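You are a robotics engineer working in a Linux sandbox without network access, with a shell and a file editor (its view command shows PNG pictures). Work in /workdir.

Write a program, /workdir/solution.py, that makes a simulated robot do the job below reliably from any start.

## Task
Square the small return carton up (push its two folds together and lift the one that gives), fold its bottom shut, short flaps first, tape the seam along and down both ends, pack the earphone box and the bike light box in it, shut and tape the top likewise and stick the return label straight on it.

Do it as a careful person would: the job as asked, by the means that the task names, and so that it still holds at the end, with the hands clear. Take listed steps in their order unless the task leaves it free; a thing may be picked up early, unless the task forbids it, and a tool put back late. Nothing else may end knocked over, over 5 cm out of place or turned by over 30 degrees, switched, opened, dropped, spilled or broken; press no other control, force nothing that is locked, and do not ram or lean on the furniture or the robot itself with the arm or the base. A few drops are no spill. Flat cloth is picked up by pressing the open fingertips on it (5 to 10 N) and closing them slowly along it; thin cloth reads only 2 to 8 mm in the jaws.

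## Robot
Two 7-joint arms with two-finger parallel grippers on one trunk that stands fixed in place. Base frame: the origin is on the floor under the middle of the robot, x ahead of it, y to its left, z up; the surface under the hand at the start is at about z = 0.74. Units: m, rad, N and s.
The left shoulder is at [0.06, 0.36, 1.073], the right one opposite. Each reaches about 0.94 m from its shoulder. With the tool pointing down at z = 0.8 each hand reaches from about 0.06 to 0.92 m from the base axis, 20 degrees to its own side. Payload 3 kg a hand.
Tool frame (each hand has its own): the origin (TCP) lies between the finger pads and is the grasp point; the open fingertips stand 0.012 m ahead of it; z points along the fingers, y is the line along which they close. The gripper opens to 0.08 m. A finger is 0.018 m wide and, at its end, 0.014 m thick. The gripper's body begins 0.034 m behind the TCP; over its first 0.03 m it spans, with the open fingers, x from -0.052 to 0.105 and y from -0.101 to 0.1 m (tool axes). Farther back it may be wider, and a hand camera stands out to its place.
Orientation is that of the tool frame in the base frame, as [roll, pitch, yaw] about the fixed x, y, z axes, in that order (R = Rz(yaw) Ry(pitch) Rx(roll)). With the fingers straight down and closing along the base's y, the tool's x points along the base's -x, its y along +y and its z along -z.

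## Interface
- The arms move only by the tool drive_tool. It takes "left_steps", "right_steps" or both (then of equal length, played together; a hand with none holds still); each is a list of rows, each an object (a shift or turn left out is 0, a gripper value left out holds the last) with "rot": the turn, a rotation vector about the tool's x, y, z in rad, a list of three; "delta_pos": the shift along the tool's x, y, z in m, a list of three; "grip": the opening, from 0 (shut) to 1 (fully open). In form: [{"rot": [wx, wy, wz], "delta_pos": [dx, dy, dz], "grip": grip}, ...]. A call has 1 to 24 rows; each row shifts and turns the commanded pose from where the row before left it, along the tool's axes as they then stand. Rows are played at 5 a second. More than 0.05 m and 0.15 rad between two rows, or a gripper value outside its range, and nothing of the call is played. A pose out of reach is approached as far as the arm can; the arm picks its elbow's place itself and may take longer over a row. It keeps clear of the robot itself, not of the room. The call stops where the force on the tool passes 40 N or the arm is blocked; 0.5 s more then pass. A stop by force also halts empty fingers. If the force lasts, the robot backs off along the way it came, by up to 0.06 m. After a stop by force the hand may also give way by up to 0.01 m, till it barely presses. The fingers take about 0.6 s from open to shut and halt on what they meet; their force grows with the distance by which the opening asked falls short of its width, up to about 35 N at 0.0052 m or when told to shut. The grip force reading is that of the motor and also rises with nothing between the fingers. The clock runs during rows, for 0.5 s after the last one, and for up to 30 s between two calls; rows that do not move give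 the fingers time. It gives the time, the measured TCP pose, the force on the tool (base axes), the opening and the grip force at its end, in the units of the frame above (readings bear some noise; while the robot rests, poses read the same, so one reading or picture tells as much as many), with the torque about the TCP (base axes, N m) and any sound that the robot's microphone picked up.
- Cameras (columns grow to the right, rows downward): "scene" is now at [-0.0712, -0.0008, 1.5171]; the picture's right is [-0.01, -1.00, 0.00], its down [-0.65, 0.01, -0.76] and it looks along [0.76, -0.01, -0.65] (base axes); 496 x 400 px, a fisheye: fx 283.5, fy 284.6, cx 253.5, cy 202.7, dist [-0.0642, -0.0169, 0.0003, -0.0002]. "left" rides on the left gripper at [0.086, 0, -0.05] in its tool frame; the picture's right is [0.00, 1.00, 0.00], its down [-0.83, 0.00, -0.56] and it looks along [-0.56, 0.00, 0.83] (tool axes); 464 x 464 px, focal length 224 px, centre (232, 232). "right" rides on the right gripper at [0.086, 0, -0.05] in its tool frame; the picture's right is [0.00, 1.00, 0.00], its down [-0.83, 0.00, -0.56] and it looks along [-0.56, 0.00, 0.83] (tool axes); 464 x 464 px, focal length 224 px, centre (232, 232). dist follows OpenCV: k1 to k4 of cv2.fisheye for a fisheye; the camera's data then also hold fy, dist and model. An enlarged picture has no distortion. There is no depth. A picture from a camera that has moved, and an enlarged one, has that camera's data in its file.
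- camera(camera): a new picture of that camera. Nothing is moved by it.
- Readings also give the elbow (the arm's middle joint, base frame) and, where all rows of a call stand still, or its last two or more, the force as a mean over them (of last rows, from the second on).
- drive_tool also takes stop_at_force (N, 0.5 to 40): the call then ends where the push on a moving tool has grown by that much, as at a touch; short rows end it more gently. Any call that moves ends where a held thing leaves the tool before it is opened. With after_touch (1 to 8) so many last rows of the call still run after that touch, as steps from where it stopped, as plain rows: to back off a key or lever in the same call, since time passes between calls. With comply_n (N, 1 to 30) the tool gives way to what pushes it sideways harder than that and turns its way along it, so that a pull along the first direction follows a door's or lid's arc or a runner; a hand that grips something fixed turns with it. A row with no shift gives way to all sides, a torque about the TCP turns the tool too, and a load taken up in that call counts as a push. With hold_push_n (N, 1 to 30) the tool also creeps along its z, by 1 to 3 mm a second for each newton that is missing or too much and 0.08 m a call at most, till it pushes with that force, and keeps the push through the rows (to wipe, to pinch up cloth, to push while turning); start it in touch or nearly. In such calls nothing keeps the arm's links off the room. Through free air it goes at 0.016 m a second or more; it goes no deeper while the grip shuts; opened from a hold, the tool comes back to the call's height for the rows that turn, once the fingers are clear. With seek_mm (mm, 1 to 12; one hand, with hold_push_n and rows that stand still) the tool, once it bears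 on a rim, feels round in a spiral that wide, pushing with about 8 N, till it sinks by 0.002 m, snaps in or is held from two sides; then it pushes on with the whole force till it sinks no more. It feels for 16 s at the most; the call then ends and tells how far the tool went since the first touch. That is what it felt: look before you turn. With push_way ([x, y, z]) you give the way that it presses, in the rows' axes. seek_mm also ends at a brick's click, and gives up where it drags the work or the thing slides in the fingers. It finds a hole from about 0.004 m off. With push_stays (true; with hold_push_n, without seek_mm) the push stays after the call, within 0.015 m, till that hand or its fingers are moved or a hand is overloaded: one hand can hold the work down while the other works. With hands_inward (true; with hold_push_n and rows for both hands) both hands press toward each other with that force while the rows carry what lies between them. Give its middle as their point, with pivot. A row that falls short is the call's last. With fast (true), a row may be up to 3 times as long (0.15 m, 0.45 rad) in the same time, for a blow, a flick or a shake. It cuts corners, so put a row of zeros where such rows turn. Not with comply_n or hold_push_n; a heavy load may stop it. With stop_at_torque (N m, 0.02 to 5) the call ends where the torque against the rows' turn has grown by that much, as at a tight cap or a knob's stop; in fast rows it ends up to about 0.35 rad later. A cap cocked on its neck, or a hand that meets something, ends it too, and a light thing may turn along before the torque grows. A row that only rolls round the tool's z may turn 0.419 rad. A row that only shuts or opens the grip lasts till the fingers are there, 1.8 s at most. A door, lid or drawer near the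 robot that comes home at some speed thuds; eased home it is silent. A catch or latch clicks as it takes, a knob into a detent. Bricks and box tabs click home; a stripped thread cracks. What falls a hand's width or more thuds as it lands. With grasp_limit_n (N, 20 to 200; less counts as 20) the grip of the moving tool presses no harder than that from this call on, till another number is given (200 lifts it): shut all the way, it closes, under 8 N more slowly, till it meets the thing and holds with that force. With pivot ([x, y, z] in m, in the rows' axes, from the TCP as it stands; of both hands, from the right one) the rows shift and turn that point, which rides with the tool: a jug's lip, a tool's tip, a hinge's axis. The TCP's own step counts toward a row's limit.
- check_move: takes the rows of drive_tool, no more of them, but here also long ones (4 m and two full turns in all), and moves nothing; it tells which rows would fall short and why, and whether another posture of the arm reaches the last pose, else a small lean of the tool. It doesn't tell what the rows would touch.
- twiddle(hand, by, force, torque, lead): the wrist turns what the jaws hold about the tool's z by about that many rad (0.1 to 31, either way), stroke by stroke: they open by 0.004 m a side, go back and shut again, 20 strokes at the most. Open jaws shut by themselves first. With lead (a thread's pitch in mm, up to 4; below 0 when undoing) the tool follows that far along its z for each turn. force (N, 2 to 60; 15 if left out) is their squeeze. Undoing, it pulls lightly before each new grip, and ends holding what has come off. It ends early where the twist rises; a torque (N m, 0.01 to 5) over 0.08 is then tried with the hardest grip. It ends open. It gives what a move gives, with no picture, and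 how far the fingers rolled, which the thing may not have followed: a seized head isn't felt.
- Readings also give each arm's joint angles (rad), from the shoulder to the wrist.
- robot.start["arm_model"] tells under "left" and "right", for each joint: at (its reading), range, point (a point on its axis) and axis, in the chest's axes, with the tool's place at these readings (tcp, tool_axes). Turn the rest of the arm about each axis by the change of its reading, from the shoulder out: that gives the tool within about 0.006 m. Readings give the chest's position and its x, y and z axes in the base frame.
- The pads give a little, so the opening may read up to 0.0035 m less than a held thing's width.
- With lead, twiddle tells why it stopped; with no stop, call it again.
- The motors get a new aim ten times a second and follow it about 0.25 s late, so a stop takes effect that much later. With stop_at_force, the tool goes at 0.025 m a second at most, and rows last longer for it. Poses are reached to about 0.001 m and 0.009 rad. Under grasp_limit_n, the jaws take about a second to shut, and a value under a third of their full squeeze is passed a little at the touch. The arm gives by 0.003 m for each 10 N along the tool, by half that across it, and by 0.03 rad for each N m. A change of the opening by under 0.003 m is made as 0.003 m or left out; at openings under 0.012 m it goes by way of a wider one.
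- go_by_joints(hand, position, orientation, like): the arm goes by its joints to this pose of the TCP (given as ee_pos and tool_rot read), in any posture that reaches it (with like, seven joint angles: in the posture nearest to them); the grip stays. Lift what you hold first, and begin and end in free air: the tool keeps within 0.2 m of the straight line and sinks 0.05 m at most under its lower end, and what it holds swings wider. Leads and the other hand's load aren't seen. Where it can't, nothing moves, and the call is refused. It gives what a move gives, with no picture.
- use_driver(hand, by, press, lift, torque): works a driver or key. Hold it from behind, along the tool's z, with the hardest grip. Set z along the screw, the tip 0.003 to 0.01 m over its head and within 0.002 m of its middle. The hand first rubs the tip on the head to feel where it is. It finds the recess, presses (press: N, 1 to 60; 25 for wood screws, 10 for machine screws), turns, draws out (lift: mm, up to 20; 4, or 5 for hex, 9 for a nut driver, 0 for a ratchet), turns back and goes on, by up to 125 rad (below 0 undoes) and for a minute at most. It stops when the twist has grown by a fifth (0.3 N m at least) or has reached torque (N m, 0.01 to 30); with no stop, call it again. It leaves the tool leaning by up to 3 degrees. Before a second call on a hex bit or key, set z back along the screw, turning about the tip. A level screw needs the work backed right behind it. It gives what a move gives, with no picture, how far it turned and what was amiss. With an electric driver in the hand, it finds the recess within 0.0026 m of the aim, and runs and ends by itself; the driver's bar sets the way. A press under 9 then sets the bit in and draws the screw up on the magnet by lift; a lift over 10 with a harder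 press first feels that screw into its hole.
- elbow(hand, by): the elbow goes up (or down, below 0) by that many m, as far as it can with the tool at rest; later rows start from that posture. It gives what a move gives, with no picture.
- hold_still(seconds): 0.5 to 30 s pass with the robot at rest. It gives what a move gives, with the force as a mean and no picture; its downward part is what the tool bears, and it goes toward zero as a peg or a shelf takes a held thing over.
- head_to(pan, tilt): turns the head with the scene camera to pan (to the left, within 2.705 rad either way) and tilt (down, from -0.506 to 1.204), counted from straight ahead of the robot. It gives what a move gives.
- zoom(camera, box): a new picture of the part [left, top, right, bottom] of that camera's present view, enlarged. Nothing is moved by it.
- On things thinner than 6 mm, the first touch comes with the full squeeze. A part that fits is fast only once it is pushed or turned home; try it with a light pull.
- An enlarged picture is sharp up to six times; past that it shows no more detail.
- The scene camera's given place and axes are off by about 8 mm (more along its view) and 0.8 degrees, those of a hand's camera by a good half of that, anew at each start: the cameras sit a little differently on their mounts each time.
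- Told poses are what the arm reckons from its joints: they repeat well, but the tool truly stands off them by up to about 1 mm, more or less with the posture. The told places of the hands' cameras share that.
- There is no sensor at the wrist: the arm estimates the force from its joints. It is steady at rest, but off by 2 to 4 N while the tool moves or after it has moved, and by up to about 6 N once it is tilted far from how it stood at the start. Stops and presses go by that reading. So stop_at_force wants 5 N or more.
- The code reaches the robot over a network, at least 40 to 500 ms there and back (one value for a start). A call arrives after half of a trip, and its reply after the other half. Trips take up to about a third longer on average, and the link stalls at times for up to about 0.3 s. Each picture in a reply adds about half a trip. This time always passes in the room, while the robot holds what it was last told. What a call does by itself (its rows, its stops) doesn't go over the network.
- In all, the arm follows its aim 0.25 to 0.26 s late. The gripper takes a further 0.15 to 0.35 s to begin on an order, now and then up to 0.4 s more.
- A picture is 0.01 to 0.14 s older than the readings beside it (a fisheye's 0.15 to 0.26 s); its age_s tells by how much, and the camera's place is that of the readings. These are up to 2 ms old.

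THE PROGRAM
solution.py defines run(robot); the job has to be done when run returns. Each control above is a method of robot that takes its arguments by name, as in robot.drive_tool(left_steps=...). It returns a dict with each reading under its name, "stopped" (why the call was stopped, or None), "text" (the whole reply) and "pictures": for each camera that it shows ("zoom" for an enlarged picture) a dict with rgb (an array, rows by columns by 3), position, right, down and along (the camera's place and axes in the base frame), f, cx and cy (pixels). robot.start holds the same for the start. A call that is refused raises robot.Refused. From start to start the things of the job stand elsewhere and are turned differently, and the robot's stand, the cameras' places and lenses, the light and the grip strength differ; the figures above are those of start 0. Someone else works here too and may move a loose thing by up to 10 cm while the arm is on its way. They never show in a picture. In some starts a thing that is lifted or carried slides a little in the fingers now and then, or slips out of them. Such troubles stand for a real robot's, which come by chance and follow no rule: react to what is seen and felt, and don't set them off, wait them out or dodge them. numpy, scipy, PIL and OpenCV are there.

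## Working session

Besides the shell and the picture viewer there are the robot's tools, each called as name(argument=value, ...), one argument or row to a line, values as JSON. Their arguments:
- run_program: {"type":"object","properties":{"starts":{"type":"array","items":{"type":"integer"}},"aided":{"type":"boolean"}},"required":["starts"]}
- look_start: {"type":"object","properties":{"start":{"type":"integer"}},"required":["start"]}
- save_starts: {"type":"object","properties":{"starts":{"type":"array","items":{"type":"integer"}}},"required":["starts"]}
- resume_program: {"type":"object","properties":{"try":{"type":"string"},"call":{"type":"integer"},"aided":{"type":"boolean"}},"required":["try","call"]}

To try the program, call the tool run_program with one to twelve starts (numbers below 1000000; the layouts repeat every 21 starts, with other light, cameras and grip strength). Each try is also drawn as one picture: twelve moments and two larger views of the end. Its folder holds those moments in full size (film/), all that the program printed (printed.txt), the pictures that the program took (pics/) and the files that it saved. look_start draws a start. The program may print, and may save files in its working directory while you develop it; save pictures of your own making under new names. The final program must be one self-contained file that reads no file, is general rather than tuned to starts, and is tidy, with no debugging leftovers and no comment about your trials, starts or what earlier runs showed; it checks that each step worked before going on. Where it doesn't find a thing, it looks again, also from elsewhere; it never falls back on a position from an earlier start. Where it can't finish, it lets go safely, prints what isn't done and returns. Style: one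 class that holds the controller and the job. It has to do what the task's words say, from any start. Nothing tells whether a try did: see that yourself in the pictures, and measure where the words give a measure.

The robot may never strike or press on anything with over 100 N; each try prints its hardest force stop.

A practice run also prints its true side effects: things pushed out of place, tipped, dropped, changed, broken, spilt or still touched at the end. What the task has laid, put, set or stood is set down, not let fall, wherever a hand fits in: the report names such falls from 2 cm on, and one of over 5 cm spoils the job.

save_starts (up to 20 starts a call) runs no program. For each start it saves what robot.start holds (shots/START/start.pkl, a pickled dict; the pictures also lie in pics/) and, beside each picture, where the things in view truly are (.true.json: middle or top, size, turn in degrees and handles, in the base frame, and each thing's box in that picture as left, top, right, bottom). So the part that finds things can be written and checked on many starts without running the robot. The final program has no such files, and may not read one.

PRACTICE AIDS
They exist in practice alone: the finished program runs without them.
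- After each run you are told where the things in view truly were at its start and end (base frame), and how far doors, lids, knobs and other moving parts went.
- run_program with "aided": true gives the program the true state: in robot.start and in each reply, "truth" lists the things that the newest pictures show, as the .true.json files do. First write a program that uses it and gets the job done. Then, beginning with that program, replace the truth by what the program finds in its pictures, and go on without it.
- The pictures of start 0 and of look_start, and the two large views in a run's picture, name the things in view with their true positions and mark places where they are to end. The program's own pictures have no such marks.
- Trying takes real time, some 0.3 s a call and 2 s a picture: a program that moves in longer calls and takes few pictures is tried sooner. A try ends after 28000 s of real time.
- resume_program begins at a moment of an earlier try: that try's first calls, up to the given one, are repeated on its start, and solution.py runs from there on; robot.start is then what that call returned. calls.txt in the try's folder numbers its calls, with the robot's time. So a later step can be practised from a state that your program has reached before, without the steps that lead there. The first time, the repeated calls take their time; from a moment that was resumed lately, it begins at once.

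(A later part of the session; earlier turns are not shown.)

```bash
cd /workdir && sed -n 330,620p job.py
```

```text
            return hinge + vec(0, -0.007 - gap, 0.0115 + height), down(-90, np.interp(angle, [84, 88], [-5, 0])), 0.055

        def left(angle, gap=0.0, height=0.0):
            lean = np.interp(angle, [0, 30, 85], [8, 16, 38])
            edge = vec(x, base(angle) + HALF_L + 0.0025 + gap, TABLE + height + np.interp(angle, [0, 40, 85], [0.0035, 0.006, 0.028]))
            axes = down(90, -lean)
            return edge - axes @ vec(-0.009, 0, TIP), axes, 0.055

        def push(angle):
            return -np.interp(angle, [0, 8, 30, 50], [squeeze, squeeze, 0.004, 0.0]) / 2

        self.move(left=left(2, 0.012, 0.06), right=right(2, 0.012, 0.06))
        self.move(left=left(2, 0.012, 0.007), right=right(2, 0.012, 0.007), step=0.02, rest=1)
        self.move(left=left(2, 0.012), right=right(2, 0.012), step=0.002)
        self.move(left=[left(2), left(2, push(2))], right=[right(2), right(2, push(2))], step=0.002, rest=1)
        self.report('squeezed')
        for angles in ([3, 4, 5, 6, 8, 10, 12, 15, 18], range(21, 52, 3), range(54, 85, 3)):
            self.move(left=[left(a, push(a)) for a in angles], right=[right(a, push(a)) for a in angles], rest=2)
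            self.report('opened to %d' % angles[-1])
        self.move(right=right(88, 0.001, -0.0035), step=0.002, rest=2)
        self.report('pinned')
        self.move(left=left(85, 0.02, 0.002), step=0.003)
        self.move(left=[left(85, 0.05, 0.03), left(85, 0.12, 0.2), self.parked('left')])
        self.report('alone')
        self.move(right=[right(a, 0.002, -0.002) for a in range(90, 135, 4)], rest=2)
        self.report('overbent')
        self.wait(20)
        self.move(right=[right(a, 0.002, -0.002) for a in range(128, 91, -4)])
        self.move(right=right(92, 0.002, 0.01), step=0.003)
        self.shift('right', vec(-0.02, -0.03, 0.1))
        self.carton = Place(x, tube, -90)
        self.report('squared')

    def stand_up(self):
        """Takes the lying tube by its upper flap, stands it bottom up and turns it to the work place."""
        start, goal = self.carton.origin, self.work_place()
        axes = down(-90, 0) @ rx(90)
        half_height = FLAP + WALL / 2
        grasp = vec(-half_height + 0.019, 0, HALF_W + CARD / 2)

        def held(x, y, pitch, turn, lift, opening=None):
            middle = vec(x, y, TABLE + half_height * sin(pitch) + (HALF_W + CARD) * cos(pitch) + lift)
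            spin = rz(turn) @ ry(pitch)
            return middle + spin @ grasp, spin @ axes, opening

        self.go('right', (vec(0.5, -0.05, 1.08), None, 0.05))
        self.jump('right', held(start[0] - 0.055, start[1], 0, 0, 0.12), [1.32, 0.72, -0.35, 1.93, -1.95, 1.14, 1.19])
        self.go('right', held(start[0] - 0.055, start[1], 0, 0, 0))
        self.go('right', held(start[0], start[1], 0, 0, 0), step=0.015, rest=1)
        self.grip('right', 0.0, limit=30)
        self.report('pinched')
        if abs(self.opening('right') - CARD) > 0.0025:
            raise Trouble('the flap is not between the fingers')
        y = max(0.06, goal.origin[1] + 0.02)
        path = [held(start[0] + (0.6 - start[0]) * a / 90, start[1] + (y - start[1]) * a / 90, a, 0,
                     np.interp(a, [0, 10, 30, 90], [0, 0.01, 0.025, 0.02])) for a in range(0, 91, 10)]
        turn = goal.yaw - 90
        path += [held(0.6 + (goal.origin[0] - 0.6) * k, y + (goal.origin[1] - y) * k, 90, turn * k, 0.02)
                 for k in np.linspace(0.1, 1, 10)]
        self.go('right', *path, step=0.02, turn=0.1, rest=1)
        self.report('carried')
        self.go('right', held(*goal.origin[:2], 90, turn, 0.0), step=0.005, rest=2)
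        self.grip('right', 0.04)
        self.shift('right', up(0.06), step=0.02)
        self.carton, self.rim, self.long_flaps = goal, RIM_UPSIDE_DOWN, 0.0
        self.park('right')

    # ---------------------------------------------------------------- folding

    def at(self, x, y, z, axes, opening=None):
        """A pose given along the seam, across it and above the hinges of the long flaps."""
        return self.carton.pose(vec(x, y, self.rim + z), axes, opening)

    def fold_short_flaps(self):
        """Pinches both short flaps to true the carton, then pushes them in past level till their creases keep the fold."""
        def both(ways, twist=0.0):
            def pose(end, y, lean, out, tip, width):
                return self.at(end * (HALF_L + out), y, tip + TIP - 0.004, down(twist - 90, lean), width)
            return {'left': [pose(-1, -0.002, 0, *way) for way in ways], 'right': [pose(1, 0.0076, -15, *way) for way in ways]}

        self.move(**both([(0.002, 0.12, 0.05)]))
        self.move(**both([(0.002, 0.058, 0.05)]), step=0.02)
        self.move(**both([(0.002, 0.058, 0.0)], 1.0), rest=6, grasp_limit_n=200)
        self.report('trued')
        self.move(**both([(0.002, 0.058, 0.012)], 1.0), rest=3)
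        self.move(**both([(0.002, 0.095, 0.012), (0.042, 0.095, 0.012), (0.042, 0.048, 0.012)]), step=0.02)
        self.report('beside')
        self.move(**both([(0.042 - 0.016 * k, 0.048 - 0.016 * k, 0.012 + 0.068 * k) for k in np.linspace(0, 1, 12)]), rest=2)
        self.report('short flaps pushed')
        self.move(**both([(0.026, 0.02, 0.08), (0.024, 0.0, 0.08)]), step=0.005, rest=2)
        self.report('short flaps level')
        self.move(**both([(0.024, -0.012, 0.08)]), step=0.004, rest=2)
        self.report('short flaps in')
        self.wait(7)
        self.report('short flaps held')
        self.move(**both([(0.024, 0.03, 0.08)]), step=0.012)
        self.move(**both([(0.024, 0.12, 0.08)]))
        self.report('short flaps free')
        self.park(*HANDS)

    def fold_long_flaps(self):
        """The left hand holds the short flaps while the right turns one long flap in; then it sweeps the other."""
        def pinch(angle, x, lift=0.0, opening=None):
            turn = rx(-angle)
            p = vec(x, -HALF_W, lift) + turn @ vec(0, -CARD / 2, 0.052)
            return self.at(*p, turn @ down(0, 90), opening)

        def hold(tip):
            return self.at(0, -0.013, tip + 0.0145, down(-90, 25), 0.08)

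        def sweep(angle, gap=0.0, lift=0.0):
            r = np.interp(angle, [0, 90], [0.056, 0.035])
            y = HALF_W - r * sin(angle) + (CARD + gap) * cos(angle) - 0.04
            y = max(y, HALF_W - FLAP * sin(angle) + CARD + gap - 0.04) if angle < 0 else y
            return self.at(-0.005, y, r * cos(angle) + (CARD + gap) * sin(angle) + TIP + lift, down(180), 0.08)

        first = self.long_flaps
        self.move(left=hold(0.12), right=(self.carton.point(vec(-0.1, -0.25, 1.08)), down(200), 0.05))
        self.jump('right', pinch(first, -0.19, 0.06), [1.15, 0.33, -0.3, 2.33, -1.88, 1.31, -0.43])
        self.move(left=hold(0.03), right=pinch(first, -0.16), step=0.025)
        self.move(left=hold(-0.001), right=pinch(first, -0.098), step=0.01, rest=1)
        self.grip('right', 0.0, limit=200)
        self.report('holding')
        if abs(self.opening('right') - CARD) > 0.0025:
            raise Trouble('the long flap is not between the fingers')
        self.go('right', *[pinch(a, -0.098) for a in np.arange(first, 46, 4)], rest=1)
        self.report('rolled')
        p, axes, _ = hold(0)
        self.go('left', (p - 0.03 * axes[:, 2],), step=0.01)
        self.shift('left', up(0.1))
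        self.move(left=sweep(first, 0.018, 0.07), right=pinch(65, -0.098))
        self.go('left', sweep(first, 0.018), step=0.025)
        self.go('left', *[sweep(a) for a in np.arange(first, 66, 5)], step=0.01, rest=1)
        self.report('swept')
        self.grip('right', 0.012)
        self.go('right', pinch(65, -0.17), step=0.015)
        self.go('left', sweep(80), sweep(90, -0.008), step=0.004, rest=2)
        self.report('straddled')
        self.shift('right', vec(-0.04, -0.12, 0.08))
        self.jump('right', (vec(0.52, -0.3, 1.05), down(180)), HOME['right'])
        self.wait(2)
        self.shift('left', up(0.05), step=0.012)

    # ---------------------------------------------------------------- taping

    def gun_grip(self, lift=0.0, opening=None):
        return self.gun.pose(GUN_GRIP + up(lift), down(180), opening)

    def gun_raising(self):
        """Poses that turn the gun nearly upright while its head, too heavy for the grip, slides on the table."""
        start = self.gun.point(GUN_GRIP + down(180) @ ROLLER) * vec(1, 1, 0)
        spin = Rotation.from_matrix(UPRIGHT @ down(180).T).as_rotvec(degrees=True) / 120
        poses = []
        for turn, share in zip((2, 6, 12, 20, 30, 40, 50, 60, 70, 80, 88), (0, 0.15, 0.3, 0.45, 0.6, 0.7, 0.8, 0.9, 1, 1, 1)):
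            axes = rz(self.gun.yaw * (1 - share) - 0.45 * max(0, turn - 50)) @ Rotation.from_rotvec(spin * turn, degrees=True).as_matrix() @ down(180)
            lean = np.hypot(*axes[:2, 2])
            height = max(-0.029 * axes[2, 2] + 0.006 * lean, -0.025 * axes[2, 2] + ROLLER_R * lean)
            poses.append((start + vec((0.68 - start[0]) * share, 0, TABLE + height + 0.001) - axes @ ROLLER, axes))
        return poses

    def roller(self, x, z, slant):
        """The right hand's pose with the gun's roller over the seam; slant leans the handle to the robot."""
        axes = ry(-slant) @ UPRIGHT
        return self.at(*(vec(x, 0, z) - axes @ ROLLER), axes)

    def take_gun(self):
        self.park('right')
        self.go('right', self.gun_grip(0.1, 0.05))
        self.go('right', self.gun_grip(0.03), self.gun_grip(), step=0.015, rest=1)
        self.grip('right', 0.0, limit=200)
        self.report('gun')
        if abs(self.opening('right') - 0.022) > 0.004:
            raise Trouble('the tape gun is not in the hand')
        raising = self.gun_raising()
        self.go('right', *raising, step=0.02, turn=0.1)
        self.shift('right', up(0.03), step=0.015)
        self.shift('right', up(0.09), step=0.03)
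        self.report('raised')

    def put_gun_back(self):
        raising = self.gun_raising()
        p, axes = raising[-1]
        self.go('right', (p + up(0.12), axes), (p + up(0.02),), step=0.03, turn=0.12)
        self.go('right', *raising[::-1], self.gun_grip(), step=0.02, turn=0.1, rest=1)
        self.report('gun back')
        self.grip('right', 0.05)
        self.shift('right', up(0.1))

    def steadying(self, x, y, z, axes):
        """The open left hand leaning out beside the carton, with its upper fingertip over a point of the top."""
        return self.at(*(vec(x, y, CARD + z) - axes @ vec(0, -0.04, TIP)), axes, 0.08)

    def load(self):
        """The force on the gun in the carton's axes, and its torque about the fingers."""
        return np.append(self.force('right') @ self.carton.axes, self.now['right_torque'] @ self.axes('right')[:, 2])

    def roll(self, spots, inward, push, depth, tries):
        """Rolls along one face through spots (x, z, slant), keeping up a push. Where no tape is heard to run, it
        goes back and presses harder. Gives the depth that the push needed, or None if the tape did not take."""
        across = inward[0] < 0
        give = 0.0017 if across else 0.0005

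        def pose(spot, deep):
            return self.roller(*(vec(*spot[:2]) + deep * inward), spot[2])

        def missing():
            load = self.load() - self.idle_load
            return push - (load[3] / ROLLER[0] if across else -load[[0, 2]] @ inward)

        for _ in range(3 if across else 8):
            self.go('right', pose(spots[0], depth), step=0.004, rest=3)
            self.report('press %.4f %.1f' % (depth, push - missing()), False)
            if missing() < 0.15 * push:
                break
            depth += min(0.8 * give * missing(), 0.004)
        for start, end in zip(spots, spots[1:]):
            for attempt in range(tries):
                if attempt:
                    self.go('right', pose(end, depth - 0.012), pose(start, depth - 0.012), step=0.006)
                    depth += 0.002
                    self.go('right', pose(start, depth), step=0.004, rest=1)
                self.heard = ''
                self.go('right', pose(end, depth), step=0.005, turn=0.05, rest=3)
                self.report('roll %s %.4f %.1f %s' % (np.round(end, 3), depth, push - missing(), self.heard), False)
                if 'rip' in self.heard:
                    depth += np.clip(0.5 * give * missing(), -0.002, 0.002)
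                    break
            else:
                return None
        return depth

    def lay_strip(self, from_far_end):
        """Tapes up the far end, if the grip can press there, along the seam and down the near end, and cuts the
        strip. Tells whether the far end was taped."""
        wall, top = HALF_L + CARD + ROLLER_R, CARD + ROLLER_R

        def steady(y, z):
            return self.steadying(0.03, y, z, down(180) @ rx(50))

        if from_far_end:
            self.go('left', self.at(-0.04, 0, 0.05, down(180), 0.08))
            self.go('left', self.at(-0.04, 0, TIP - 0.005, down(180)), step=0.008)
        else:
            self.go('left', steady(0.14, 0.1), steady(0.056, 0.015))
            self.go('left', steady(0.056, -0.009), step=0.005, rest=2)
        self.take_gun()
        first = HALF_L - 0.007 if from_far_end else -0.02
        far_end = from_far_end and self.now['right_finger_force'] > 28
        over = self.roller(wall + 0.02 if far_end else first, 0.04, 0 if far_end else -8)
        self.go('right', (over[0] + self.carton.axes @ vec(0, -0.16, 0), over[1]), over, step=0.03, turn=0.12, rest=3)
        self.idle_load = self.load()
        self.report('over')

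        if far_end:
            self.go('right', self.roller(wall + 0.012, -TAIL, 6), step=0.02, rest=3)
            self.idle_load[3] = self.load()[3]
            depth = self.roll([(wall, z, 6) for z in (-TAIL, -0.033, -0.009)], vec(-1, 0), 5.6, 0.008, 2)
            far_end = depth is not None
            if far_end:
                self.go('right', *[self.roller(wall - ROLLER_R + (ROLLER_R - depth) * cos(a), (top - 0.004) * sin(a), 6)
                                   for a in range(0, 76, 15)], step=0.003)
            self.go('right', self.roller(wall - 0.006 * far_end + 0.004, top + 0.005, 6), self.roller(first, top + 0.005, 0), step=0.006)
        depth = 0.001
        if from_far_end:
            depth = self.roll([(first, top, 0), (0.08, top, -4), (0.055, top, -8)], vec(0, -1), 8, depth, 5)
            self.report('far part')
            if depth is None:
                raise Trouble('the tape does not take on the seam')
            self.shift('left', up(0.03), step=0.01)
            self.go('left', self.at(-0.04, 0.17, 0.06, down(180)), steady(0.14, 0.04), steady(0.056, 0.015), step=0.03)
            self.go('left', steady(0.056, -0.009), step=0.005, rest=2)
            self.report('steadied')
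        spots = [(x, top, np.interp(x, [-0.05, 0.055], [6, -8])) for x in np.linspace(min(first, 0.055), -HALF_L + 0.004, 6 if from_far_end else 3)]
        depth = self.roll(spots, vec(0, -1), 8, depth, 5)
        self.report('top')
        if depth is None:
            raise Trouble('the tape does not take on the seam')
        self.go('right', *[self.roller(-HALF_L - 0.021 * sin(a), 0.02 * cos(a), 6 + a * 98 / 90) for a in range(0, 91, 10)],
                self.roller(-HALF_L - 0.021, -0.009, 104), step=0.005, rest=3)
        self.idle_load = self.load()
        self.report('round')
        if self.roll([(-wall, z, 104) for z in (-0.009, -0.033, -TAIL)], vec(1, 0), 6.5, depth, 3) is None:
            raise Trouble('the tape does not take on the near end')
        self.heard = ''
        self.go('right', *[self.roller(np.interp(a, [24, 35, 55, 80, 104], [-0.2, -0.17, -0.155, -0.145, -0.135]), -0.056, a)
                           for a in range(104, 23, -8)], self.roller(-0.2, 0.04, 18), step=0.02, turn=0.1)
        self.report('away ' + self.heard)
        self.shift('left', up(0.04), step=0.015)
        self.move(left=[self.at(0.0, 0.22, 0.15, down(180)), self.parked('left')], right=self.roller(-0.1, 0.07, 0), step=0.03, turn=0.12)
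        self.go('right', (self.roller(-0.03, 0.07, 0)[0] + self.carton.axes @ vec(0, -0.15, 0),), step=0.03)
        self.put_gun_back()
```

```bash
cd /workdir && sed -n 620,900p job.py
```

```text
        self.put_gun_back()
        self.park('right')
        return far_end

    def turn_round(self):
        """Pushes the carton at opposite corners, twice by a quarter turn, so that its ends change places."""
        for spot in (vec(-HALF_L - CARD, 0.05, 0), vec(-0.05, -HALF_W - CARD, 0)):
            self.find_carton()
            start = self.carton
            outward = vec(-1, 0, 0) if abs(spot[0]) > HALF_L else vec(0, -1, 0)

            def both(turn, gap, height):
                place = Place(*start.origin[:2], start.yaw - turn, self.rim + height)
                normal = place.axes @ outward
                p = spot + outward * (0.013 * abs(normal[0]) + 0.009 * abs(normal[1]) + gap)
                return {hand: (place.point(p * SIDE[hand]), down(90 * SIDE[hand], -10), 0.0) for hand in HANDS}

            self.move(**both(0, 0.012, 0.09))
            self.move(**both(0, 0.012, -0.012), step=0.02)
            self.move(**self.through([both(a, 0, -0.012) for a in range(0, 91, 5)]), step=0.008, rest=1)
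            self.report('pushed round')
            self.move(**self.through([both(90, 0.012, -0.012), both(90, 0.012, 0.09)]), step=0.015)
            self.park(*HANDS)
            self.carton = Place(*start.origin[:2], start.yaw - 90)
        self.carton = Place(*self.carton.origin[:2], self.carton.yaw + 180)
        self.front = -self.front

    def tape_seam(self):
        if not self.lay_strip(True):
            self.turn_round()
            self.find_carton()
            self.find_gun()
            self.lay_strip(False)

    # ---------------------------------------------------------------- turning over and packing

    def turn_over(self):
        """Clamps the long walls between the fingertips of both hands and turns the carton end over end."""
        contact = 0.848
        offset = contact - (TABLE + FLAP + WALL / 2)
        start, goal = self.carton, self.work_place()

        def clamp(place, turn, middle, gap):
            slope = np.interp(turn, [0, 60, 120, 180], [12, 0, 0, -12])
            ways = {}
            for hand in HANDS:
                side = SIDE[hand]
                axes = down(90 * side, slope - 90)
                tip = vec(0, side * (HALF_W + CARD + gap + 0.009 * abs(sin(slope))), offset + 0.009 * np.sign(slope) * (1 - cos(slope)))
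                ways[hand] = place.pose(up(middle) + ry(turn) @ (tip - TIP * axes[:, 2]), ry(turn) @ axes, 0.08)
            return ways

        low, high, squeeze = TABLE + FLAP + WALL / 2, 0.925, -0.005
        self.move(**{hand: self.at(0, 0.2 * SIDE[hand], 0.12, down(90 * SIDE[hand], -25), 0.08) for hand in HANDS})
        self.move(**self.through([clamp(start, 0, low + 0.13, 0.05), clamp(start, 0, low, 0.012)]))
        self.move(**clamp(start, 0, low, squeeze), step=0.003, rest=2)
        self.report('clamped')
        self.move(**self.through([clamp(start, 0, low + 0.015, squeeze), clamp(goal, 0, high, squeeze)]), step=0.012, rest=2)
        self.report('lifted')
        self.move(**self.through([clamp(goal, a, high, squeeze) for a in range(5, 91, 5)]), rest=2)
        self.report('half turned')
        self.move(**self.through([clamp(goal, a, high, squeeze) for a in range(95, 181, 5)]), rest=2)
        self.report('turned')
        low = TABLE + CARD + WALL / 2
        self.move(**clamp(goal, 180, low + 0.015, squeeze), step=0.015)
        self.move(**clamp(goal, 180, low, squeeze), step=0.004, rest=2)
        self.report('set down')
        self.move(**clamp(goal, 180, low, 0.015), step=0.005)
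        self.move(**self.through([clamp(goal, 180, low + 0.04, 0.03), clamp(goal, 180, 1.04, 0.1)]))
        for hand in HANDS:
            self.jump(hand, self.parked(hand), HOME[hand])
        self.carton, self.rim, self.long_flaps = goal, RIM_UPRIGHT, 0.0

    def spread_long_flaps(self):
        """Bends both long flaps outward so that a hand fits into the carton."""
        def both(angle, gap=0.0, lift=0.0):
            ways = {}
            for hand in HANDS:
                axes = down(90 * SIDE[hand], -25)
                edge = vec(0, SIDE[hand] * (HALF_W + 0.058 * sin(angle) - gap), 0.058 * cos(angle) + lift)
                ways[hand] = self.at(*(edge - axes @ vec(0.009, 0, TIP)), axes, 0.05)
            return ways

        self.move(**both(0, 0.018, 0.08))
        self.move(**both(0, 0.018), step=0.02)
        ways = [both(a, np.interp(a, [0, 25], [0.008, 0])) for a in range(0, 56, 5)]
        self.move(**self.through(ways), rest=2)
        self.report('spread')
        self.wait(6)
        self.move(**both(15, 0.01), step=0.01)
        self.move(**both(15, 0.01, 0.08))
        self.long_flaps = -28.0
        self.park(*HANDS)

    def pack(self, name, floor):
        """Takes a box and sets it down in the middle of the carton, on what lies there."""
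        tilt = 16
        self.find_carton()
        self.find_box(name)
        self.take_box(name, tilt)
        self.shift('left', up(0.05), step=0.02)
        inside = floor + BOXES[name][2] + 0.006 - self.rim
        self.go('left', (vec(*self.aim['left'][0][:2] * vec(0.5, 1) + vec(0.32, 0), 0.98), down(90, tilt)),
                self.at(0, 0.001, 0.14, down(90, tilt)), step=0.03)
        self.go('left', self.at(0, 0.001, 0.05, down(90, tilt)), step=0.02, rest=2)
        self.report('entering')
        self.go('left', self.at(0, 0.001, inside, down(90, tilt)), step=0.008, rest=2)
        self.report('inside')
        self.grip('left', 0.075)
        self.go('left', self.at(0, 0.001, 0.13, down(90, tilt)), step=0.015)
        self.report('packed')
        return floor + BOXES[name][2]

    # ---------------------------------------------------------------- the label

    @staticmethod
    def scooping(label, x, z, opening):
        """The right hand leaning over a label, with the edge of its lower fingertip at a point along and above it."""
        axes = down(270) @ rx(90 - LABEL_PITCH)
        return label.pose(vec(x, 0, z) - axes @ vec(0, opening / 2, TIP), axes, opening)

    def holding_tab(self, label, angle, opening, lift=0.0):
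        """The grip on the raised tab while the rest of the label stands on its far end at an angle."""
        body = 2 * LABEL_HALF[0] - LABEL_TAB
        return self.scooping(label, LABEL_HALF[0] - body * cos(angle) - 0.01 * cos(LABEL_PITCH),
                             body * sin(angle) + 0.01 * sin(LABEL_PITCH) + lift, opening)

    def take_label(self):
        """Raises the tab that overhangs the feeder with one finger, pinches it and peels the label off."""
        label, wide = self.label, 0.06

        def raising(angle, opening, back=0.0):
            edge = vec(LABEL_TAB - LABEL_HALF[0] - 0.028 * cos(angle) - back, 0.028 * sin(angle))
            return self.scooping(label, *(edge + 0.019 * vec(cos(LABEL_PITCH), -sin(LABEL_PITCH))), opening)

        bearing = np.degrees(np.arctan2(label.origin[1] + 0.36, label.origin[0] - 0.2))
        wrist = np.clip((label.yaw - bearing) / 12, -1.2, 1.2)
        self.grip('right', wide)
        self.jump('right', self.scooping(label, -0.09, 0.06, wide),
                  [np.radians(bearing), 0.5, 0.0, 2.1, wrist, 0.2, -1.57 - 1.4 * wrist])
        self.report('before label')
        self.go('right', self.scooping(label, -0.064, 0.005, wide), raising(-10, wide, 0.009), step=0.01)
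        self.go('right', raising(-10, wide), step=0.004, rest=1)
        self.report('under label')
        self.go('right', *[raising(a, wide) for a in range(-5, 31, 5)], rest=1)
        self.report('label half')
        self.go('right', *[raising(a, wide) for a in range(35, LABEL_PITCH + 1, 5)], rest=1)
        self.report('label raised')
        self.go('right', *[raising(LABEL_PITCH, w) for w in np.linspace(wide, 0, 16)], rest=4, grasp_limit_n=200)
        self.report('label pinched')
        self.go('right', *[self.scooping(label, x, z, 0) for x, z in ((-0.035, 0.025), (-0.05, 0.06), (-0.08, 0.16))], step=0.01)
        self.report('label peeled')

    def stick_label(self):
        """Lays the label on the front flap, far end first; the left hand pins it while the right lets go, then presses it on."""
        place = Place(*self.carton.point(vec(0, HALF_W / 2, 0))[:2], self.carton.yaw, self.rim + CARD)

        def pin(y, z):
            return self.steadying(0.04, y, z, down(160) @ rx(54))

        self.jump('right', self.holding_tab(place, LABEL_PITCH + 5, 0, 0.06), [0.7, 0.5, 0.0, 1.9, -0.9, 0.55, 0.1])
        self.report('label over')
        self.go('right', self.holding_tab(place, LABEL_PITCH + 5, 0, 0.01), step=0.02)
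        self.go('right', *[self.holding_tab(place, a, 0) for a in range(LABEL_PITCH + 5, -1, -5)], step=0.005, rest=2)
        self.report('label laid')
        self.go('left', pin(0.16, 0.1), pin(0.12, 0.015))
        self.go('left', pin(0.062, 0.012), pin(0.062, -0.007), step=0.006, rest=2)
        self.report('label pinned')
        self.go('right', *[self.holding_tab(place, 0, w) for w in (0.012, 0.02)], rest=3)
        p = self.aim['right'][0]
        self.go('right', (p + place.axes @ vec(-0.035, 0, 0.003),), step=0.004, rest=2)
        self.report('label left')
        self.go('right', (p + place.axes @ vec(-0.07, -0.03, 0.08),), step=0.015)
        self.jump('right', self.parked('right'), HOME['right'])
        self.report('label free')
        self.go('left', pin(0.07, 0.04), step=0.01)
        for x in (0.035, 0.0, -0.03, -0.04):
            self.go('left', place.pose(vec(x, 0, 0.035), down(180), 0.025))
            self.go('left', place.pose(vec(x, 0, TIP - 0.005), down(180)), step=0.006, rest=4)
            self.report('label pressed')
            self.go('left', place.pose(vec(x, 0, 0.035), down(180)), step=0.01)
        self.park('left')
        self.report('label done')

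    # ---------------------------------------------------------------- the job

    def report(self, what, look=True):
        pass

    def steps(self):
        def survey():
            self.park(*HANDS)
            self.find_things()

        def prepare():
            self.clear_work_area()
            self.find_flat()
            self.slide_flat()

        def square():
            self.find_flat()
            self.square_up()

        def stand():
            self.find_tube()
            self.stand_up()

        def short():
            self.find_carton()
            self.fold_short_flaps()

        def long():
            self.find_carton()
            self.fold_long_flaps()

        def tape():
            self.find_carton()
            self.find_gun()
            self.tape_seam()

        def turn():
            self.find_carton()
            self.turn_over()

        def spread():
            self.find_carton()
            self.spread_long_flaps()

        def pack():
            floor = TABLE + CARD
            for name in BOXES:
                floor = self.persist(self.pack, name, floor)
            self.park('left')

        def label():
            self.find_carton()
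            if self.front < 0:
                self.turn_round()
                self.find_carton()
            self.find_label()
            self.take_label()
            self.stick_label()

        return [('survey', survey), ('prepare', prepare), ('square', square), ('stand', stand), ('short1', short),
                ('long1', long), ('tape1', tape), ('turn', turn), ('spread', spread), ('pack', pack),
                ('short2', short), ('long2', long), ('tape2', tape), ('label', label)]
```

```bash
cd /workdir && cat see.py tv.py looks.py
```

```text
from job import *

CONTRAST = {'card': 0.15, 'earphone box': 1.0, 'bike light box': 0.8, 'gun': 1.1, 'label': 0.9}


def block(xs, ys, zs):
    return np.array([(x, y, z) for x in xs for y in ys for z in zs], float)


def span(half, middle=0.0):
    return middle - half, middle + half


def placed(solids, x, y, yaw, z=0.0):
    return [solid @ rz(yaw).T + vec(x, y, z) for solid in solids]


def sleeve(shear, lower, upper):
    """The carton's walls and flaps about its middle. Flap angles run: left, right, near, far."""
    solids = []
    slant = 90 - shear
    for (turn, half, out, drop), low, high in zip(((90, HALF_L, HALF_W, 0.0), (-90, HALF_L, HALF_W, 0.0),
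                                                   (180, HALF_W, HALF_L, 0.004), (0, HALF_W, HALF_L, 0.004)), lower, upper):
        panels = [block((0, CARD), span(half + CARD / 2), span(WALL / 2 - drop / 2))]
        for side, angle in ((-1, low), (1, high)):
            flap = block((0, CARD), span(half - SLOT), (0, FLAP)) @ ry(-angle).T + up(WALL / 2 - drop)
            panels.append(flap * vec(1, 1, side))
        solids += [(panel + vec(out, 0, 0)) @ rz(turn).T for panel in panels]
    return [solid @ np.array([[1, 0, 0], [cos(slant), sin(slant), 0], [0, 0, 1]]) for solid in solids]
SLOT = 0.002


def standing_shape(rim):
    def shape(x, y, yaw, shear, *flaps):
        return placed(sleeve(shear, [0 if rim == RIM_UPSIDE_DOWN else 90] * 4, flaps), x, y, yaw, rim - WALL / 2)
    return shape


def lying_shape(x, y, yaw, shear):
    turn = np.array([[0, 0, 1], [1, 0, 0], [0, 1, 0]])
    return placed([solid @ turn.T for solid in sleeve(shear, [0] * 4, [0] * 4)], x, y, yaw, TABLE + CARD + HALF_W * cos(shear))


def flat_shape(x, y, yaw):
    return placed([block(span(FLAP + WALL / 2), span(HALF_L + HALF_W - 0.002), (TABLE, TABLE + 0.009))], x, y, yaw)


def box_shape(size):
    return lambda x, y, yaw: placed([block(span(size[1] / 2), span(size[0] / 2), (TABLE, TABLE + size[2]))], x, y, yaw)


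def label_shape(x, y, yaw):
    return placed([block(span(LABEL_HALF[0]), span(LABEL_HALF[1]), (FEEDER,))], x, y, yaw)


def pads(opening):
    return [block((-0.009, 0.009), (side * opening / 2, side * (opening / 2 + 0.008)), (-0.007, TIP)) for side in (1, -1)]


def project(picture, points):
    local = (points - picture['position']) @ picture['axes']
    return picture['centre'] + picture['f'] * local[..., :2] / np.maximum(local[..., 2:], 1e-3)


def sample(image, pixels, outside=np.nan):
    flat = pixels.reshape(-1, pixels.shape[-2], 2).astype(np.float32)
    return cv2.remap(image, flat, None, cv2.INTER_LINEAR, borderValue=outside).reshape(pixels.shape[:-1])


def cover(picture, solids):
    mask = np.zeros(picture['rgb'].shape[:2], np.float32)
    for solid in solids:
        hull = cv2.convexHull(np.clip(project(picture, solid), -3000, 3000).astype(np.float32))
        cv2.fillConvexPoly(mask, np.round(hull * 16).astype(np.int32), 1.0, shift=4)
    return mask


def grid(z, step):
    xs, ys = np.meshgrid(np.arange(0.45, 1.06, step), np.arange(-0.66, 0.68, step), indexing='ij')
    return np.dstack([xs, ys, np.full_like(xs, z)])


def likeness(picture, kind, solids=()):
    """How much each pixel has the colour of a kind of thing: 0 for the table's colour, 1 for the thing's."""
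    r, g, b = np.log(cv2.GaussianBlur(picture['rgb'].astype(np.float32), (0, 0), 0.6) + 3).transpose(2, 0, 1)
    tint = {'card': g - b, 'earphone box': b - np.maximum(r, g), 'bike light box': g - np.maximum(r, b), 'gun': r - g,
            'label': np.minimum(g, b)}[kind]
    spots = project(picture, grid(TABLE, 0.01)[12:50, 20:122])
    bare = sample(cover(picture, solids), spots) == 0
    table = sample(cv2.blur(tint, (5, 5)), spots)[bare]
    return (tint - (np.median(table) if table.size else np.median(tint))) / CONTRAST[kind]


def outline(picture, solids, piece):
    """Pieces of the solids' common outline, as weights on their corners, with outward normals and lengths."""
    corners = np.vstack(solids)
    pixels = project(picture, corners)
    weights, chords, first = [], [], 0
    for solid in solids:
        hull = first + cv2.convexHull(pixels[first:first + len(solid)].astype(np.float32), returnPoints=False)[:, 0]
        first += len(solid)
        for i, j in zip(hull, np.roll(hull, -1)):
            count = int(np.linalg.norm(corners[j] - corners[i]) / piece + 0.6)
            for share in (np.arange(count) + 0.5) / max(count, 1):
                weights.append(np.bincount([i, j], [1 - share, share], len(corners)))
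                chords.append((pixels[j] - pixels[i]) / count)
    weights, chords = np.array(weights), np.array(chords)
    normals = chords[:, ::-1] * vec(1, -1) / (np.linalg.norm(chords, axis=1, keepdims=True) + 1e-9)
    beyond = project(picture, weights @ corners) + 2 * normals
    free = sample(cover(picture, solids), beyond[None])[0] < 0.1
    return weights[free], normals[free], chords[free]


def edges(picture, image, points, normals, chords, reach):
    """Where the image falls from inside to outside near points of an outline, in metres outward; and by how much."""
    scale = picture['f'] / ((points - picture['position']) @ picture['axes'][:, 2])
    across, along = np.linspace(-reach, reach, 41), np.linspace(-0.45, 0.45, 9)
    pixels = (project(picture, points)[:, None, None] + normals[:, None, None] * (scale[:, None] * across)[..., None, None]
              + chords[:, None, None] * along[:, None])
    profile = np.clip(np.nan_to_num(sample(image, pixels)).mean(2), -0.3, 1.3)
    sums = np.cumsum(profile - 0.5, 1)
    best = np.clip(sums.argmax(1), 6, 33)
    near = np.take_along_axis(profile, best[:, None] + np.arange(-6, 8), 1)
    inner, outer = near[:, :4].mean(1), near[:, -4:].mean(1)
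    fine = np.clip((near - outer[:, None]) / np.maximum(inner - outer, 0.2)[:, None], 0, 1).sum(1) - 6.5
    return (best + fine - 20) * reach / 20, (inner - outer) * (best == sums.argmax(1)), scale


def fit(pictures, images, shape, guess, spread, reaches=(0.04, 0.03, 0.02, 0.012, 0.008, 0.006, 0.006), piece=0.012):
    """Adjusts a shape's values till its outline lies on the edges in the pictures. Also gives the share that does."""
    values, spread = np.array(guess, float), np.array(spread, float)
    for reach in reaches:
        solids = shape(*values)
        corners = np.vstack(solids)
        nudged = [np.vstack(shape(*(values + 1e-3 * step))) for step in np.diag(spread)]
        slopes, misses, strengths = [], [], []
        for picture, image in zip(pictures, images):
            weights, normals, chords = outline(picture, solids, piece)
            if len(weights):
                miss, strength, scale = edges(picture, image, weights @ corners, normals, chords, reach)
                moves = [project(picture, weights @ other) - project(picture, weights @ corners) for other in nudged]
                slopes.append((np.array(moves) * normals).sum(2).T / scale[:, None] / 1e-3)
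                misses.append(miss)
                strengths.append(strength)
        if not slopes:
            return values, 0.0
        slope, miss, strength = np.vstack(slopes), np.concatenate(misses), np.concatenate(strengths)
        change = np.zeros(len(values))
        for width in (1.0, 0.5, 0.3, 0.2, 0.15):
            weight = np.clip(strength - 0.2, 0, 0.5) / ((width * reach) ** 2 + (miss - slope @ change) ** 2)
            change = np.linalg.solve(slope.T * weight @ slope + np.eye(len(values)), slope.T * weight @ miss - (values - guess) / spread)
        values += change * spread
    return values, np.mean((strength > 0.3) & (abs(miss - slope @ change) < reach / 3))


def spot(picture, kind, shape, z, period):
    """The place and turn on a level where a shape's plan matches a picture best, and how well."""
    step = 0.004
    points = grid(z, step)
    plan = np.nan_to_num(np.clip(sample(likeness(picture, kind), project(picture, points)), 0, 1))
    best = (-1.0,)
    for yaw in np.arange(-period / 2, period / 2, 5):
        mask = np.zeros((131, 131), np.uint8)
        for solid in shape(0, 0, yaw):
            cv2.fillConvexPoly(mask, cv2.convexHull(np.round(solid[:, 1::-1] / step + 65).astype(np.int32)), 1)
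        ring = cv2.dilate(mask, np.ones((9, 9))) - mask
        score = cv2.filter2D(plan, -1, mask / mask.sum() - ring / ring.sum(), borderType=cv2.BORDER_CONSTANT)
        where = np.unravel_index(score.argmax(), score.shape)
        best = max(best, (score[where], *points[where][:2], yaw))
    return vec(*best[1:]), best[0]
from looks import *
from see import *
import time
np.set_printoptions(precision=1,suppress=True,linewidth=200)
def load(r,cam,mount=None):
    p=raw(r['files'][cam]); p['position']=np.array(p['position']); p['axes']=np.array([p['right'],p['down'],p['along']]).T; p['centre']=vec(p['cx'],p['cy'])-.5
    if cam!='scene':
        p['tool']=(np.array(r['now'][cam+'_ee_pos']),Rotation.from_euler('xyz',r['now'][cam+'_tool_rot']).as_matrix()); p['open']=r['now'][cam+'_grip_width']
        if mount is not None:
            A=p['tool'][1]; p['position']=p['position']+A@mount[:3]; p['axes']=A@Rotation.from_rotvec(mount[3:],degrees=True).as_matrix()@A.T@p['axes']
    return p
def calib(p,pads=pads):
    o,A=p['tool']; cam=(p['position']-o)@A
    def shape(*m): return [o+((s-cam-vec(*m[:3]))@Rotation.from_rotvec(m[3:],degrees=True).as_matrix()+cam)@A.T for s in pads(p['open'])]
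    lum=cv2.GaussianBlur(p['rgb'].astype(np.float32).mean(2),(0,0),.5)
    dark=np.percentile(lum[cover(p,shape(*[0]*6))>0],30)
    im=(2.6-lum/dark)/1.6
    v,q=fit([p],[im],shape,[0]*6,[.004]*3+[.3]*3,(.012,.008,.005,.003,.002,.002),.003)
    return v,q,shape
def draw(p,solids,box=None,k=2):
    im=cv2.resize(p['rgb'],None,fx=k,fy=k,interpolation=cv2.INTER_CUBIC); im=(255*(im/255.)**.7).astype(np.uint8)
    w,n,c=outline(p,solids,.003); uv=(project(p,w@np.vstack(solids))+.5)*k-.5
    for u,v in uv: cv2.circle(im,(int(round(u)),int(round(v))),0,(0,255,255),-1)
    return im if box is None else im[box[1]*k:box[3]*k,box[0]*k:box[2]*k]
if __name__=='__main__':
    F=[]
    for run in RUNS:
        L=[r for r in looks(run) if r['tag'].endswith('130')][:8]
        for h in HANDS:
            R=[calib(load(r,h)) for r in L]; V=np.array([v for v,q,s in R])*vec(1e3,1e3,1e3,10,10,10)
            print(run,h,np.median(V,0),V.std(0),np.array([q for v,q,s in R])*100)
        if len(F)<4: F.append(draw(load(L[3],h),R[3][2](*R[3][0]),(80,280,390,380),4))
    sheet(F,1)
import json, glob, os, numpy as np
from PIL import Image
def looks(run):
    out=[]
    calls=[int(l.split()[1]) for l in open(f'/workdir/runs/{run}/text.txt') if l.startswith('###') and l.split()[2] in ('camera','zoom')]
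    fs=sorted((f for f in glob.glob(f'/workdir/runs/{run}/pics/*.png') if '/000_' not in f),key=lambda f:int(os.path.basename(f).split('_')[0]))
    assert len(fs)==len(calls),(run,len(fs),len(calls))
    name=dict(zip(calls,fs))
    for l in open(f'/workdir/runs/{run}/looks.txt'):
        r=json.loads(l); r['run']=run; r['files']={}
        for cam,i in r['ids'].items():
            r['files'][cam]=name[i]
        out.append(r)
    return out
def raw(f):
    d=json.load(open(f.replace('.png','.json'))); d['rgb']=np.array(Image.open(f).convert('RGB')); return d
RUNS=sorted(os.path.basename(os.path.dirname(p)) for p in glob.glob('/workdir/runs/*/looks.txt'))
def pick(tag,runs=None): return [r for run in runs or RUNS for r in looks(run) if r['tag'].startswith(tag)]
def sheet(files,cols,out='/workdir/tmp/m.png',size=None):
    ims=[Image.fromarray(f) if isinstance(f,np.ndarray) else Image.open(f).convert('RGB') for f in files]
    if size: ims=[i.resize((size,int(size*i.height/i.width)),Image.LANCZOS) for i in ims]
    w=max(i.width for i in ims); h=max(i.height for i in ims)
    W=Image.new('RGB',(w*cols,h*-(-len(ims)//cols)))
    for k,i in enumerate(ims): W.paste(i,(k%cols*w,k//cols*h))
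    W.save(out)
```

```bash
cd /workdir && cat dev.py x.py mk2.py; cat lg.sh el.sh
```

```text
import pickle, traceback, time
from PIL import Image
np.set_printoptions(precision=4, suppress=True, linewidth=200)
FIRST, LAST = 'survey', 'short1'
STATE = None


class Spy:
    def __init__(self, robot, dev): self._r, self._d, self.start, self.Refused = robot, dev, robot.start, robot.Refused
    def __getattr__(self, name):
        f = getattr(self._r, name)
        def call(**kw):
            d = self._d; r = f(**kw); d.calls += 1
            for t in r.get('truth') or []:
                d.truth[t['name'].replace('small return carton ', '').replace('small return ', '')] = dict(t, call=d.calls)
            print('###', d.calls, name, {k: (v if not k.endswith('steps') else len(v)) for k, v in kw.items()}, '\n', r['text'][:1500], file=d.text, flush=True)
            if 'right_elbow' in r: d.elbow = min(d.elbow, r['right_elbow'][1])
            for l in r['text'].split('\n'):
                if 'reach' in l or 'stopped' in l or 'thud' in l or 'left the' in l: d.log('   !!', d.calls, l[:260])
            return r
        return call


class Dev(Job):
    def __init__(self, robot):
        self.calls, self.truth, self.elbow, self.out = 0, {}, 0, open('log.txt', 'w'); self.text = open('text.txt', 'w')
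        super().__init__(Spy(robot, self))
        for t in robot.start.get('truth') or []: self.truth[t['name'].replace('small return carton ', '').replace('small return ', '')] = dict(t, call=0)
    def log(self, *a): print(*a, file=self.out, flush=True)
    def seen(self, cams=('scene',)):
        c = self.calls
        for cam in cams: self.pic = self.robot.camera(camera=cam)['pictures'][cam]
        return {k: t for k, t in self.truth.items() if t['call'] > c}
    def hunt(self, ok, cams=('scene', 'left', 'right')):
        c = self.calls
        for cam in cams + ('z1', 'z2', 'z3'):
            if cam[0] == 'z': self.robot.zoom(camera='scene', box={'z1': [170, 130, 340, 290], 'z2': [100, 150, 260, 290], 'z3': [280, 160, 420, 290]}[cam])
            else: self.robot.camera(camera=cam)
            T = {k: t for k, t in self.truth.items() if t['call'] > c}
            if ok(T): return T
        return T
    def true_carton(self, T):
        c = self.carton; rows = []; yaws = []
        for k, t in T.items():
            if k.endswith('flap'):
                p = c.local(t['pivot'])[:2]
                N = [vec(0, .075), vec(0, -.075)] if k.split()[0] in ('front', 'back') else [vec(.11, 0), vec(-.11, 0)]
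                n = min(N, key=lambda n: np.linalg.norm(n - p)); rows.append((n, p))
                yaws.append((k.split()[0] in ('front', 'back'), wrap(np.degrees(np.arctan2(t['axis'][1], t['axis'][0])) - c.yaw, 90)))
        if not rows: return None
        th = np.mean([y for l, y in yaws if l] or [y for l, y in yaws]); R = rz(th)[:2, :2]
        d = np.mean([p - R @ n for n, p in rows], 0)
        o = c.point(vec(*d, 0)); return Place(o[0], o[1], c.yaw + th)
    def report(self, what, look=True):
        s = f"[{self.now['clock']:.0f} #{self.calls}] {what}:"
        A = self.carton.axes if self.carton is not None and self.carton.yaw > -60 else np.eye(3)
        for h in HANDS:
            s += f" {h[0]} e{((self.position(h) - self.aim[h][0]) @ A * 1000).round(1)} F{(self.force(h) @ A).round(0)} w{self.opening(h) * 1000:.1f}"
        if self.opening('right') > 0.018 and self.now['right_finger_force'] > 10: s += f" T{(np.array(self.now['right_torque']) @ self.axes('right')).round(2)}"
        if look:
            T = self.seen()
            s += ' | ' + ' '.join(f"{k[0]}{k.split()[1][0]}={t['now']:g}" for k, t in sorted(T.items()) if 'now' in t and abs(t['now']) > 2.5 and k not in ('back wall', 'right wall'))
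            if self.carton is not None and self.carton.yaw > -60:
                c = self.true_carton(T)
                if c: s += f" | d{(self.carton.local(c.origin)[:2] * 1000).round(1)} {c.yaw - self.carton.yaw:.1f}"
            if 'label' in what and 'return label' in T: t = T['return label']; s += f" L{t['centre']} {t['yaw']} {t['tilt']} {t['foot_top_z']}"
            if 'inside' in T: s += f" in{T['inside'].get('top')}"
            if 'ack' in what or 'nside' in what or 'stag' in what: s += str([(T[k]['centre'], T[k]['yaw'], T[k]['tilt']) for k in BOXES if k in T])
        self.log(s)
    def snap(self, name, cam='right', box=None):
        r = self.robot.zoom(camera=cam, box=box) if box else self.robot.camera(camera=cam)
        p = list(r['pictures'].values())[0]; self.shots = getattr(self, 'shots', 0) + 1
        Image.fromarray(np.asarray(p['rgb'], np.uint8)).save(f'v{self.shots:02d}_{name}.png')
    def place(self, name, turn=0):
        t = self.truth[name]; return Place(t['centre'][0], t['centre'][1], t['yaw'] + turn)
    def find_things(self):
        self.log(sorted(self.hunt(lambda T: all(k in T for k in list(BOXES) + ['red tape gun']))))
        for n in BOXES: self.boxes[n] = self.place(n, 90)
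        self.gun = self.place('red tape gun'); self.find_label()
    def find_box(self, name): self.hunt(lambda T: name in T); self.boxes[name] = self.place(name, 90)
    def find_label(self): self.label = self.place('return label', 90); self.label.origin[2] = FEEDER
    def find_gun(self): self.gun = self.place('red tape gun')
    def find_flat(self):
        self.hunt(lambda T: 'left wall' in T or 'back wall' in T); t = max((self.truth[k] for k in ('left wall', 'back wall')), key=lambda t: t['call'])
        yaw = np.degrees(np.arctan2(-t['axis'][1], -t['axis'][0])); c = vec(*t['centre'][:2], 0) - rz(yaw) @ vec(0, 0.11 if 'left' in t['name'] else -0.075, 0)
        self.flat = Place(c[0], c[1], yaw); self.log('flat', c, yaw)
    def find_tube(self):
        self.hunt(lambda T: 'back wall' in T); t = self.truth['back wall']; self.log('tube', t['centre'], t['axis'], t['now'], self.carton.origin)
        self.carton = Place(t['centre'][0], t['centre'][1], -90)
    def find_carton(self):
        c = self.true_carton(self.hunt(lambda T: sum(k.endswith('flap') for k in T) >= 2)) or self.carton
        self.log('carton', c.origin, round(c.yaw, 1), 'moved', (self.carton.local(c.origin)[:2] * 1000).round(1)); self.carton = c
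    def run(self):
        names = [n for n, _ in self.steps()]
        if FIRST != 'survey':
            st = pickle.loads(STATE)
            for k in ('flat', 'carton', 'gun', 'label'): setattr(self, k, st[k] and Place(*st[k]))
            self.boxes = {n: Place(*v) for n, v in st['boxes'].items()}
            self.truth = dict(st['truth'], **self.truth)
            self.rim, self.long_flaps, self.front = st['rim'], st['long_flaps'], st.get('front', 1); self.calls = st['calls']
            self.aim = {h: (np.array(p), np.array(R)) for h, (p, R) in st['aim'].items()}
            self.wait(0.5)
        f = lambda p: p and (float(p.origin[0]), float(p.origin[1]), float(p.yaw))
        for n, step in self.steps()[names.index(FIRST):names.index(LAST) + 1]:
            self.log('=====', n, 'call', self.calls, 'clock', self.now['clock']); self.elbow = 0
            try: step()
            except Exception as e:
                self.log(traceback.format_exc()[-700:]); print('FAILED in', n, repr(e)[:200]); self.report('failed'); return
            self.wait(0.5)
            self.log('elbow', self.elbow, [np.round(self.now[h + '_joint angles'], 2) for h in HANDS])
            st = dict({k: f(getattr(self, k)) for k in ('flat', 'carton', 'gun', 'label')}, boxes={k: f(v) for k, v in self.boxes.items()}, truth={k: dict(t, call=0) for k, t in self.truth.items() if 'carton' not in t['name']}, rim=self.rim, front=self.front, long_flaps=self.long_flaps, calls=self.calls, aim={h: (p.tolist(), R.tolist()) for h, (p, R) in self.aim.items()})
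            pickle.dump(st, open(f'after_{n}.pkl', 'wb'))
        self.report('end')


def run(robot):
    Dev(robot).run()

import json
class X(Dev):
    def keep(self, tag, cams, box=None):
        c = self.calls; ids = {}
        for cam in cams:
            r = self.robot.zoom(camera=cam, box=box) if box else self.robot.camera(camera=cam); ids[cam] = self.calls
        f = lambda p: p and [*map(float, p.origin), float(p.yaw)]
        rec = dict(tag=tag, ids=ids, zoom=bool(box), now={k: v for k, v in self.now.items() if k.split('_')[0] in HANDS}, rim=self.rim, long=self.long_flaps, front=self.front, carton=f(self.carton), flat=f(self.flat), gun=f(self.gun), label=f(self.label), boxes={k: f(v) for k, v in self.boxes.items()}, truth={k: t for k, t in self.truth.items() if t['call'] > c or 'flap' not in k and 'wall' not in k}, since=c)
        print(json.dumps(rec), file=open('looks.txt', 'a'), flush=True)
    def views(self, tag, place, z, both=True):
        for h in HANDS:
            p = self.aim[h][0]
            if p[2] < 1.05: self.go(h, (vec(p[0], p[1], 1.05),))
        self.park(*HANDS)
        self.keep(tag + ' scene', ['scene'], [175, 140, 335, 290])
        yaw = place.yaw if abs(place.yaw) < 60 and z > .75 else 0
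        for az in (90, 130) if both else (130,):
            self.move(**{h: self.viewing(vec(*place.origin[:2], z), yaw + SIDE[h] * az, 0.42 if z > .75 else .46, 42 if z > .75 else 34) for h in HANDS}, rest=2)
            self.keep(f'{tag} {az}', HANDS)
    def find_things(self):
        self.keep('park', ('scene',) + HANDS)
        for k, b in enumerate(([90, 160, 230, 300], [185, 160, 325, 300], [285, 160, 425, 300])): self.keep(f'survey {k}', ['scene'], b)
        super().find_things()
    def find_flat(self):
        super().find_flat(); self.views('flat', self.flat, .745); super().find_flat()
    def find_tube(self):
        self.views('tube', self.carton, .82); super().find_tube()
    def find_carton(self):
        super().find_carton(); self.views('carton ' + self.stepname, self.carton, self.rim - .04); super().find_carton()
    def take_box(self, name, tilt=None):
        p, axes, _ = self.box_grip(name, tilt)
        self.go('left', (vec(0.6, 0.36, 1.0), down(100), 0.08), (p - 0.1 * axes[:, 2] * vec(1, 1, 0) + up(0.1), axes), rest=2)
        self.keep('box ' + name, ['left'])
        self.find_box(name); p, axes, tilt = self.box_grip(name, tilt)
        self.go('left', (p - 0.045 * axes[:, 2], axes), rest=2); self.keep('boxnear ' + name, ['left'])
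        self.go('left', (p, axes), step=0.02, rest=1)
        self.grip('left', 0.0, limit=20)
        if abs(self.opening('left') - BOXES[name][0]) > 0.006:
            raise Trouble('the %s is not in the hand' % name)
        return p[2], tilt
    def take_gun(self):
        self.park('right')
        self.go('right', self.gun_grip(0.18, 0.08), rest=2); self.keep('gun high', ['right'])
        self.go('right', self.gun_grip(0.09, 0.08), rest=2); self.keep('gun low', ['right'])
        self.go('right', self.gun_grip(0.03, 0.05), self.gun_grip(), step=0.015, rest=1)
        self.grip('right', 0.0, limit=200)
        self.report('gun'); self.keep('gun gripped', ['right'])
        if abs(self.opening('right') - 0.022) > 0.004:
            raise Trouble('the tape gun is not in the hand')
        self.go('right', *self.gun_raising(), step=0.02, turn=0.1)
        self.shift('right', up(0.03), step=0.015)
        self.shift('right', up(0.09), step=0.03)
        self.report('raised')
    def take_label(self):
        self.park(*HANDS)
        self.go('right', self.label.pose(vec(-.03, -.02, .15), down(270), .08), rest=2); self.keep('label high', ['right'])
        super().take_label()
    def report(self, what, look=True):
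        if what in ('before label', 'label peeled', 'label over', 'over'): self.keep(what, ['right'])
        if what in ('packed', 'inside', 'entering'): self.keep(what, ['left'])
        if what in ('label laid', 'label pinned', 'label left', 'label free', 'label done'): self.snap(what.replace(' ', '_'), 'scene', [215, 165, 305, 255]); self.snap(what.replace(' ', '_'), 'left' if 'free' in what or 'pinned' in what else 'right')
        super().report(what, look and what.split()[0] not in ('opened', 'squeezed', 'pressing', 'pinned', 'alone', 'beside', 'rolled', 'swept', 'round', 'steadied', 'far', 'top', 'half', 'lifted'))
        if what == 'label done': self.views('done', self.carton, self.rim - .04)
    def steps(self):
        def named(n, f):
            def g(): self.stepname = n; f()
            return g
        return [(n, named(n, f)) for n, f in super().steps()]
def run(robot): X(robot).run()
import sys, pickle, re
first, last = sys.argv[1:3]
s = open('job.py').read() + open('dev.py').read().replace("FIRST, LAST = 'survey', 'short1'", f"FIRST, LAST = {first!r}, {last!r}")
if len(sys.argv) > 3:
    b = open(sys.argv[3], 'rb').read(); s = s.replace('STATE = None', 'STATE = %r' % b); print('resume at call', pickle.loads(b)['calls'])
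import os
if os.environ.get('X'): s += open('x.py').read()
open('solution.py', 'w').write(s); compile(s, 'solution.py', 'exec')
#!/bin/bash
# lg.sh RUN_DIR FROM_STEP
sed -n "/= $2/,\$p" runs/$1/log.txt | grep -v "^  File\|^    [a-z~]\|^     \|not listed\|^Traceback\|^$" | sed -E 's/ +/ /g; s/\[ /[/g; s/ \]/]/g; s/\. / /g; s/\.\]/]/g; s/array//g' | cut -c1-${3:-200}
#!/bin/bash
# el.sh RUN FROM TO [hand]
H=${4:-right}
awk -v a=$2 -v b=$3 -v H=$H '/^###/{c=$2;k=$3;seen=0} $0~H"_ee_pos"{p=$2$3$4} $0~H"_joint"{j=$3$4$5$6$7$8$9} $0~H"_elbow"{if(c>=a&&c<=b&&j!=lj){print c,substr(k,1,5),p,"el",$2$3$4,j};lj=j}' runs/$1/text.txt
```

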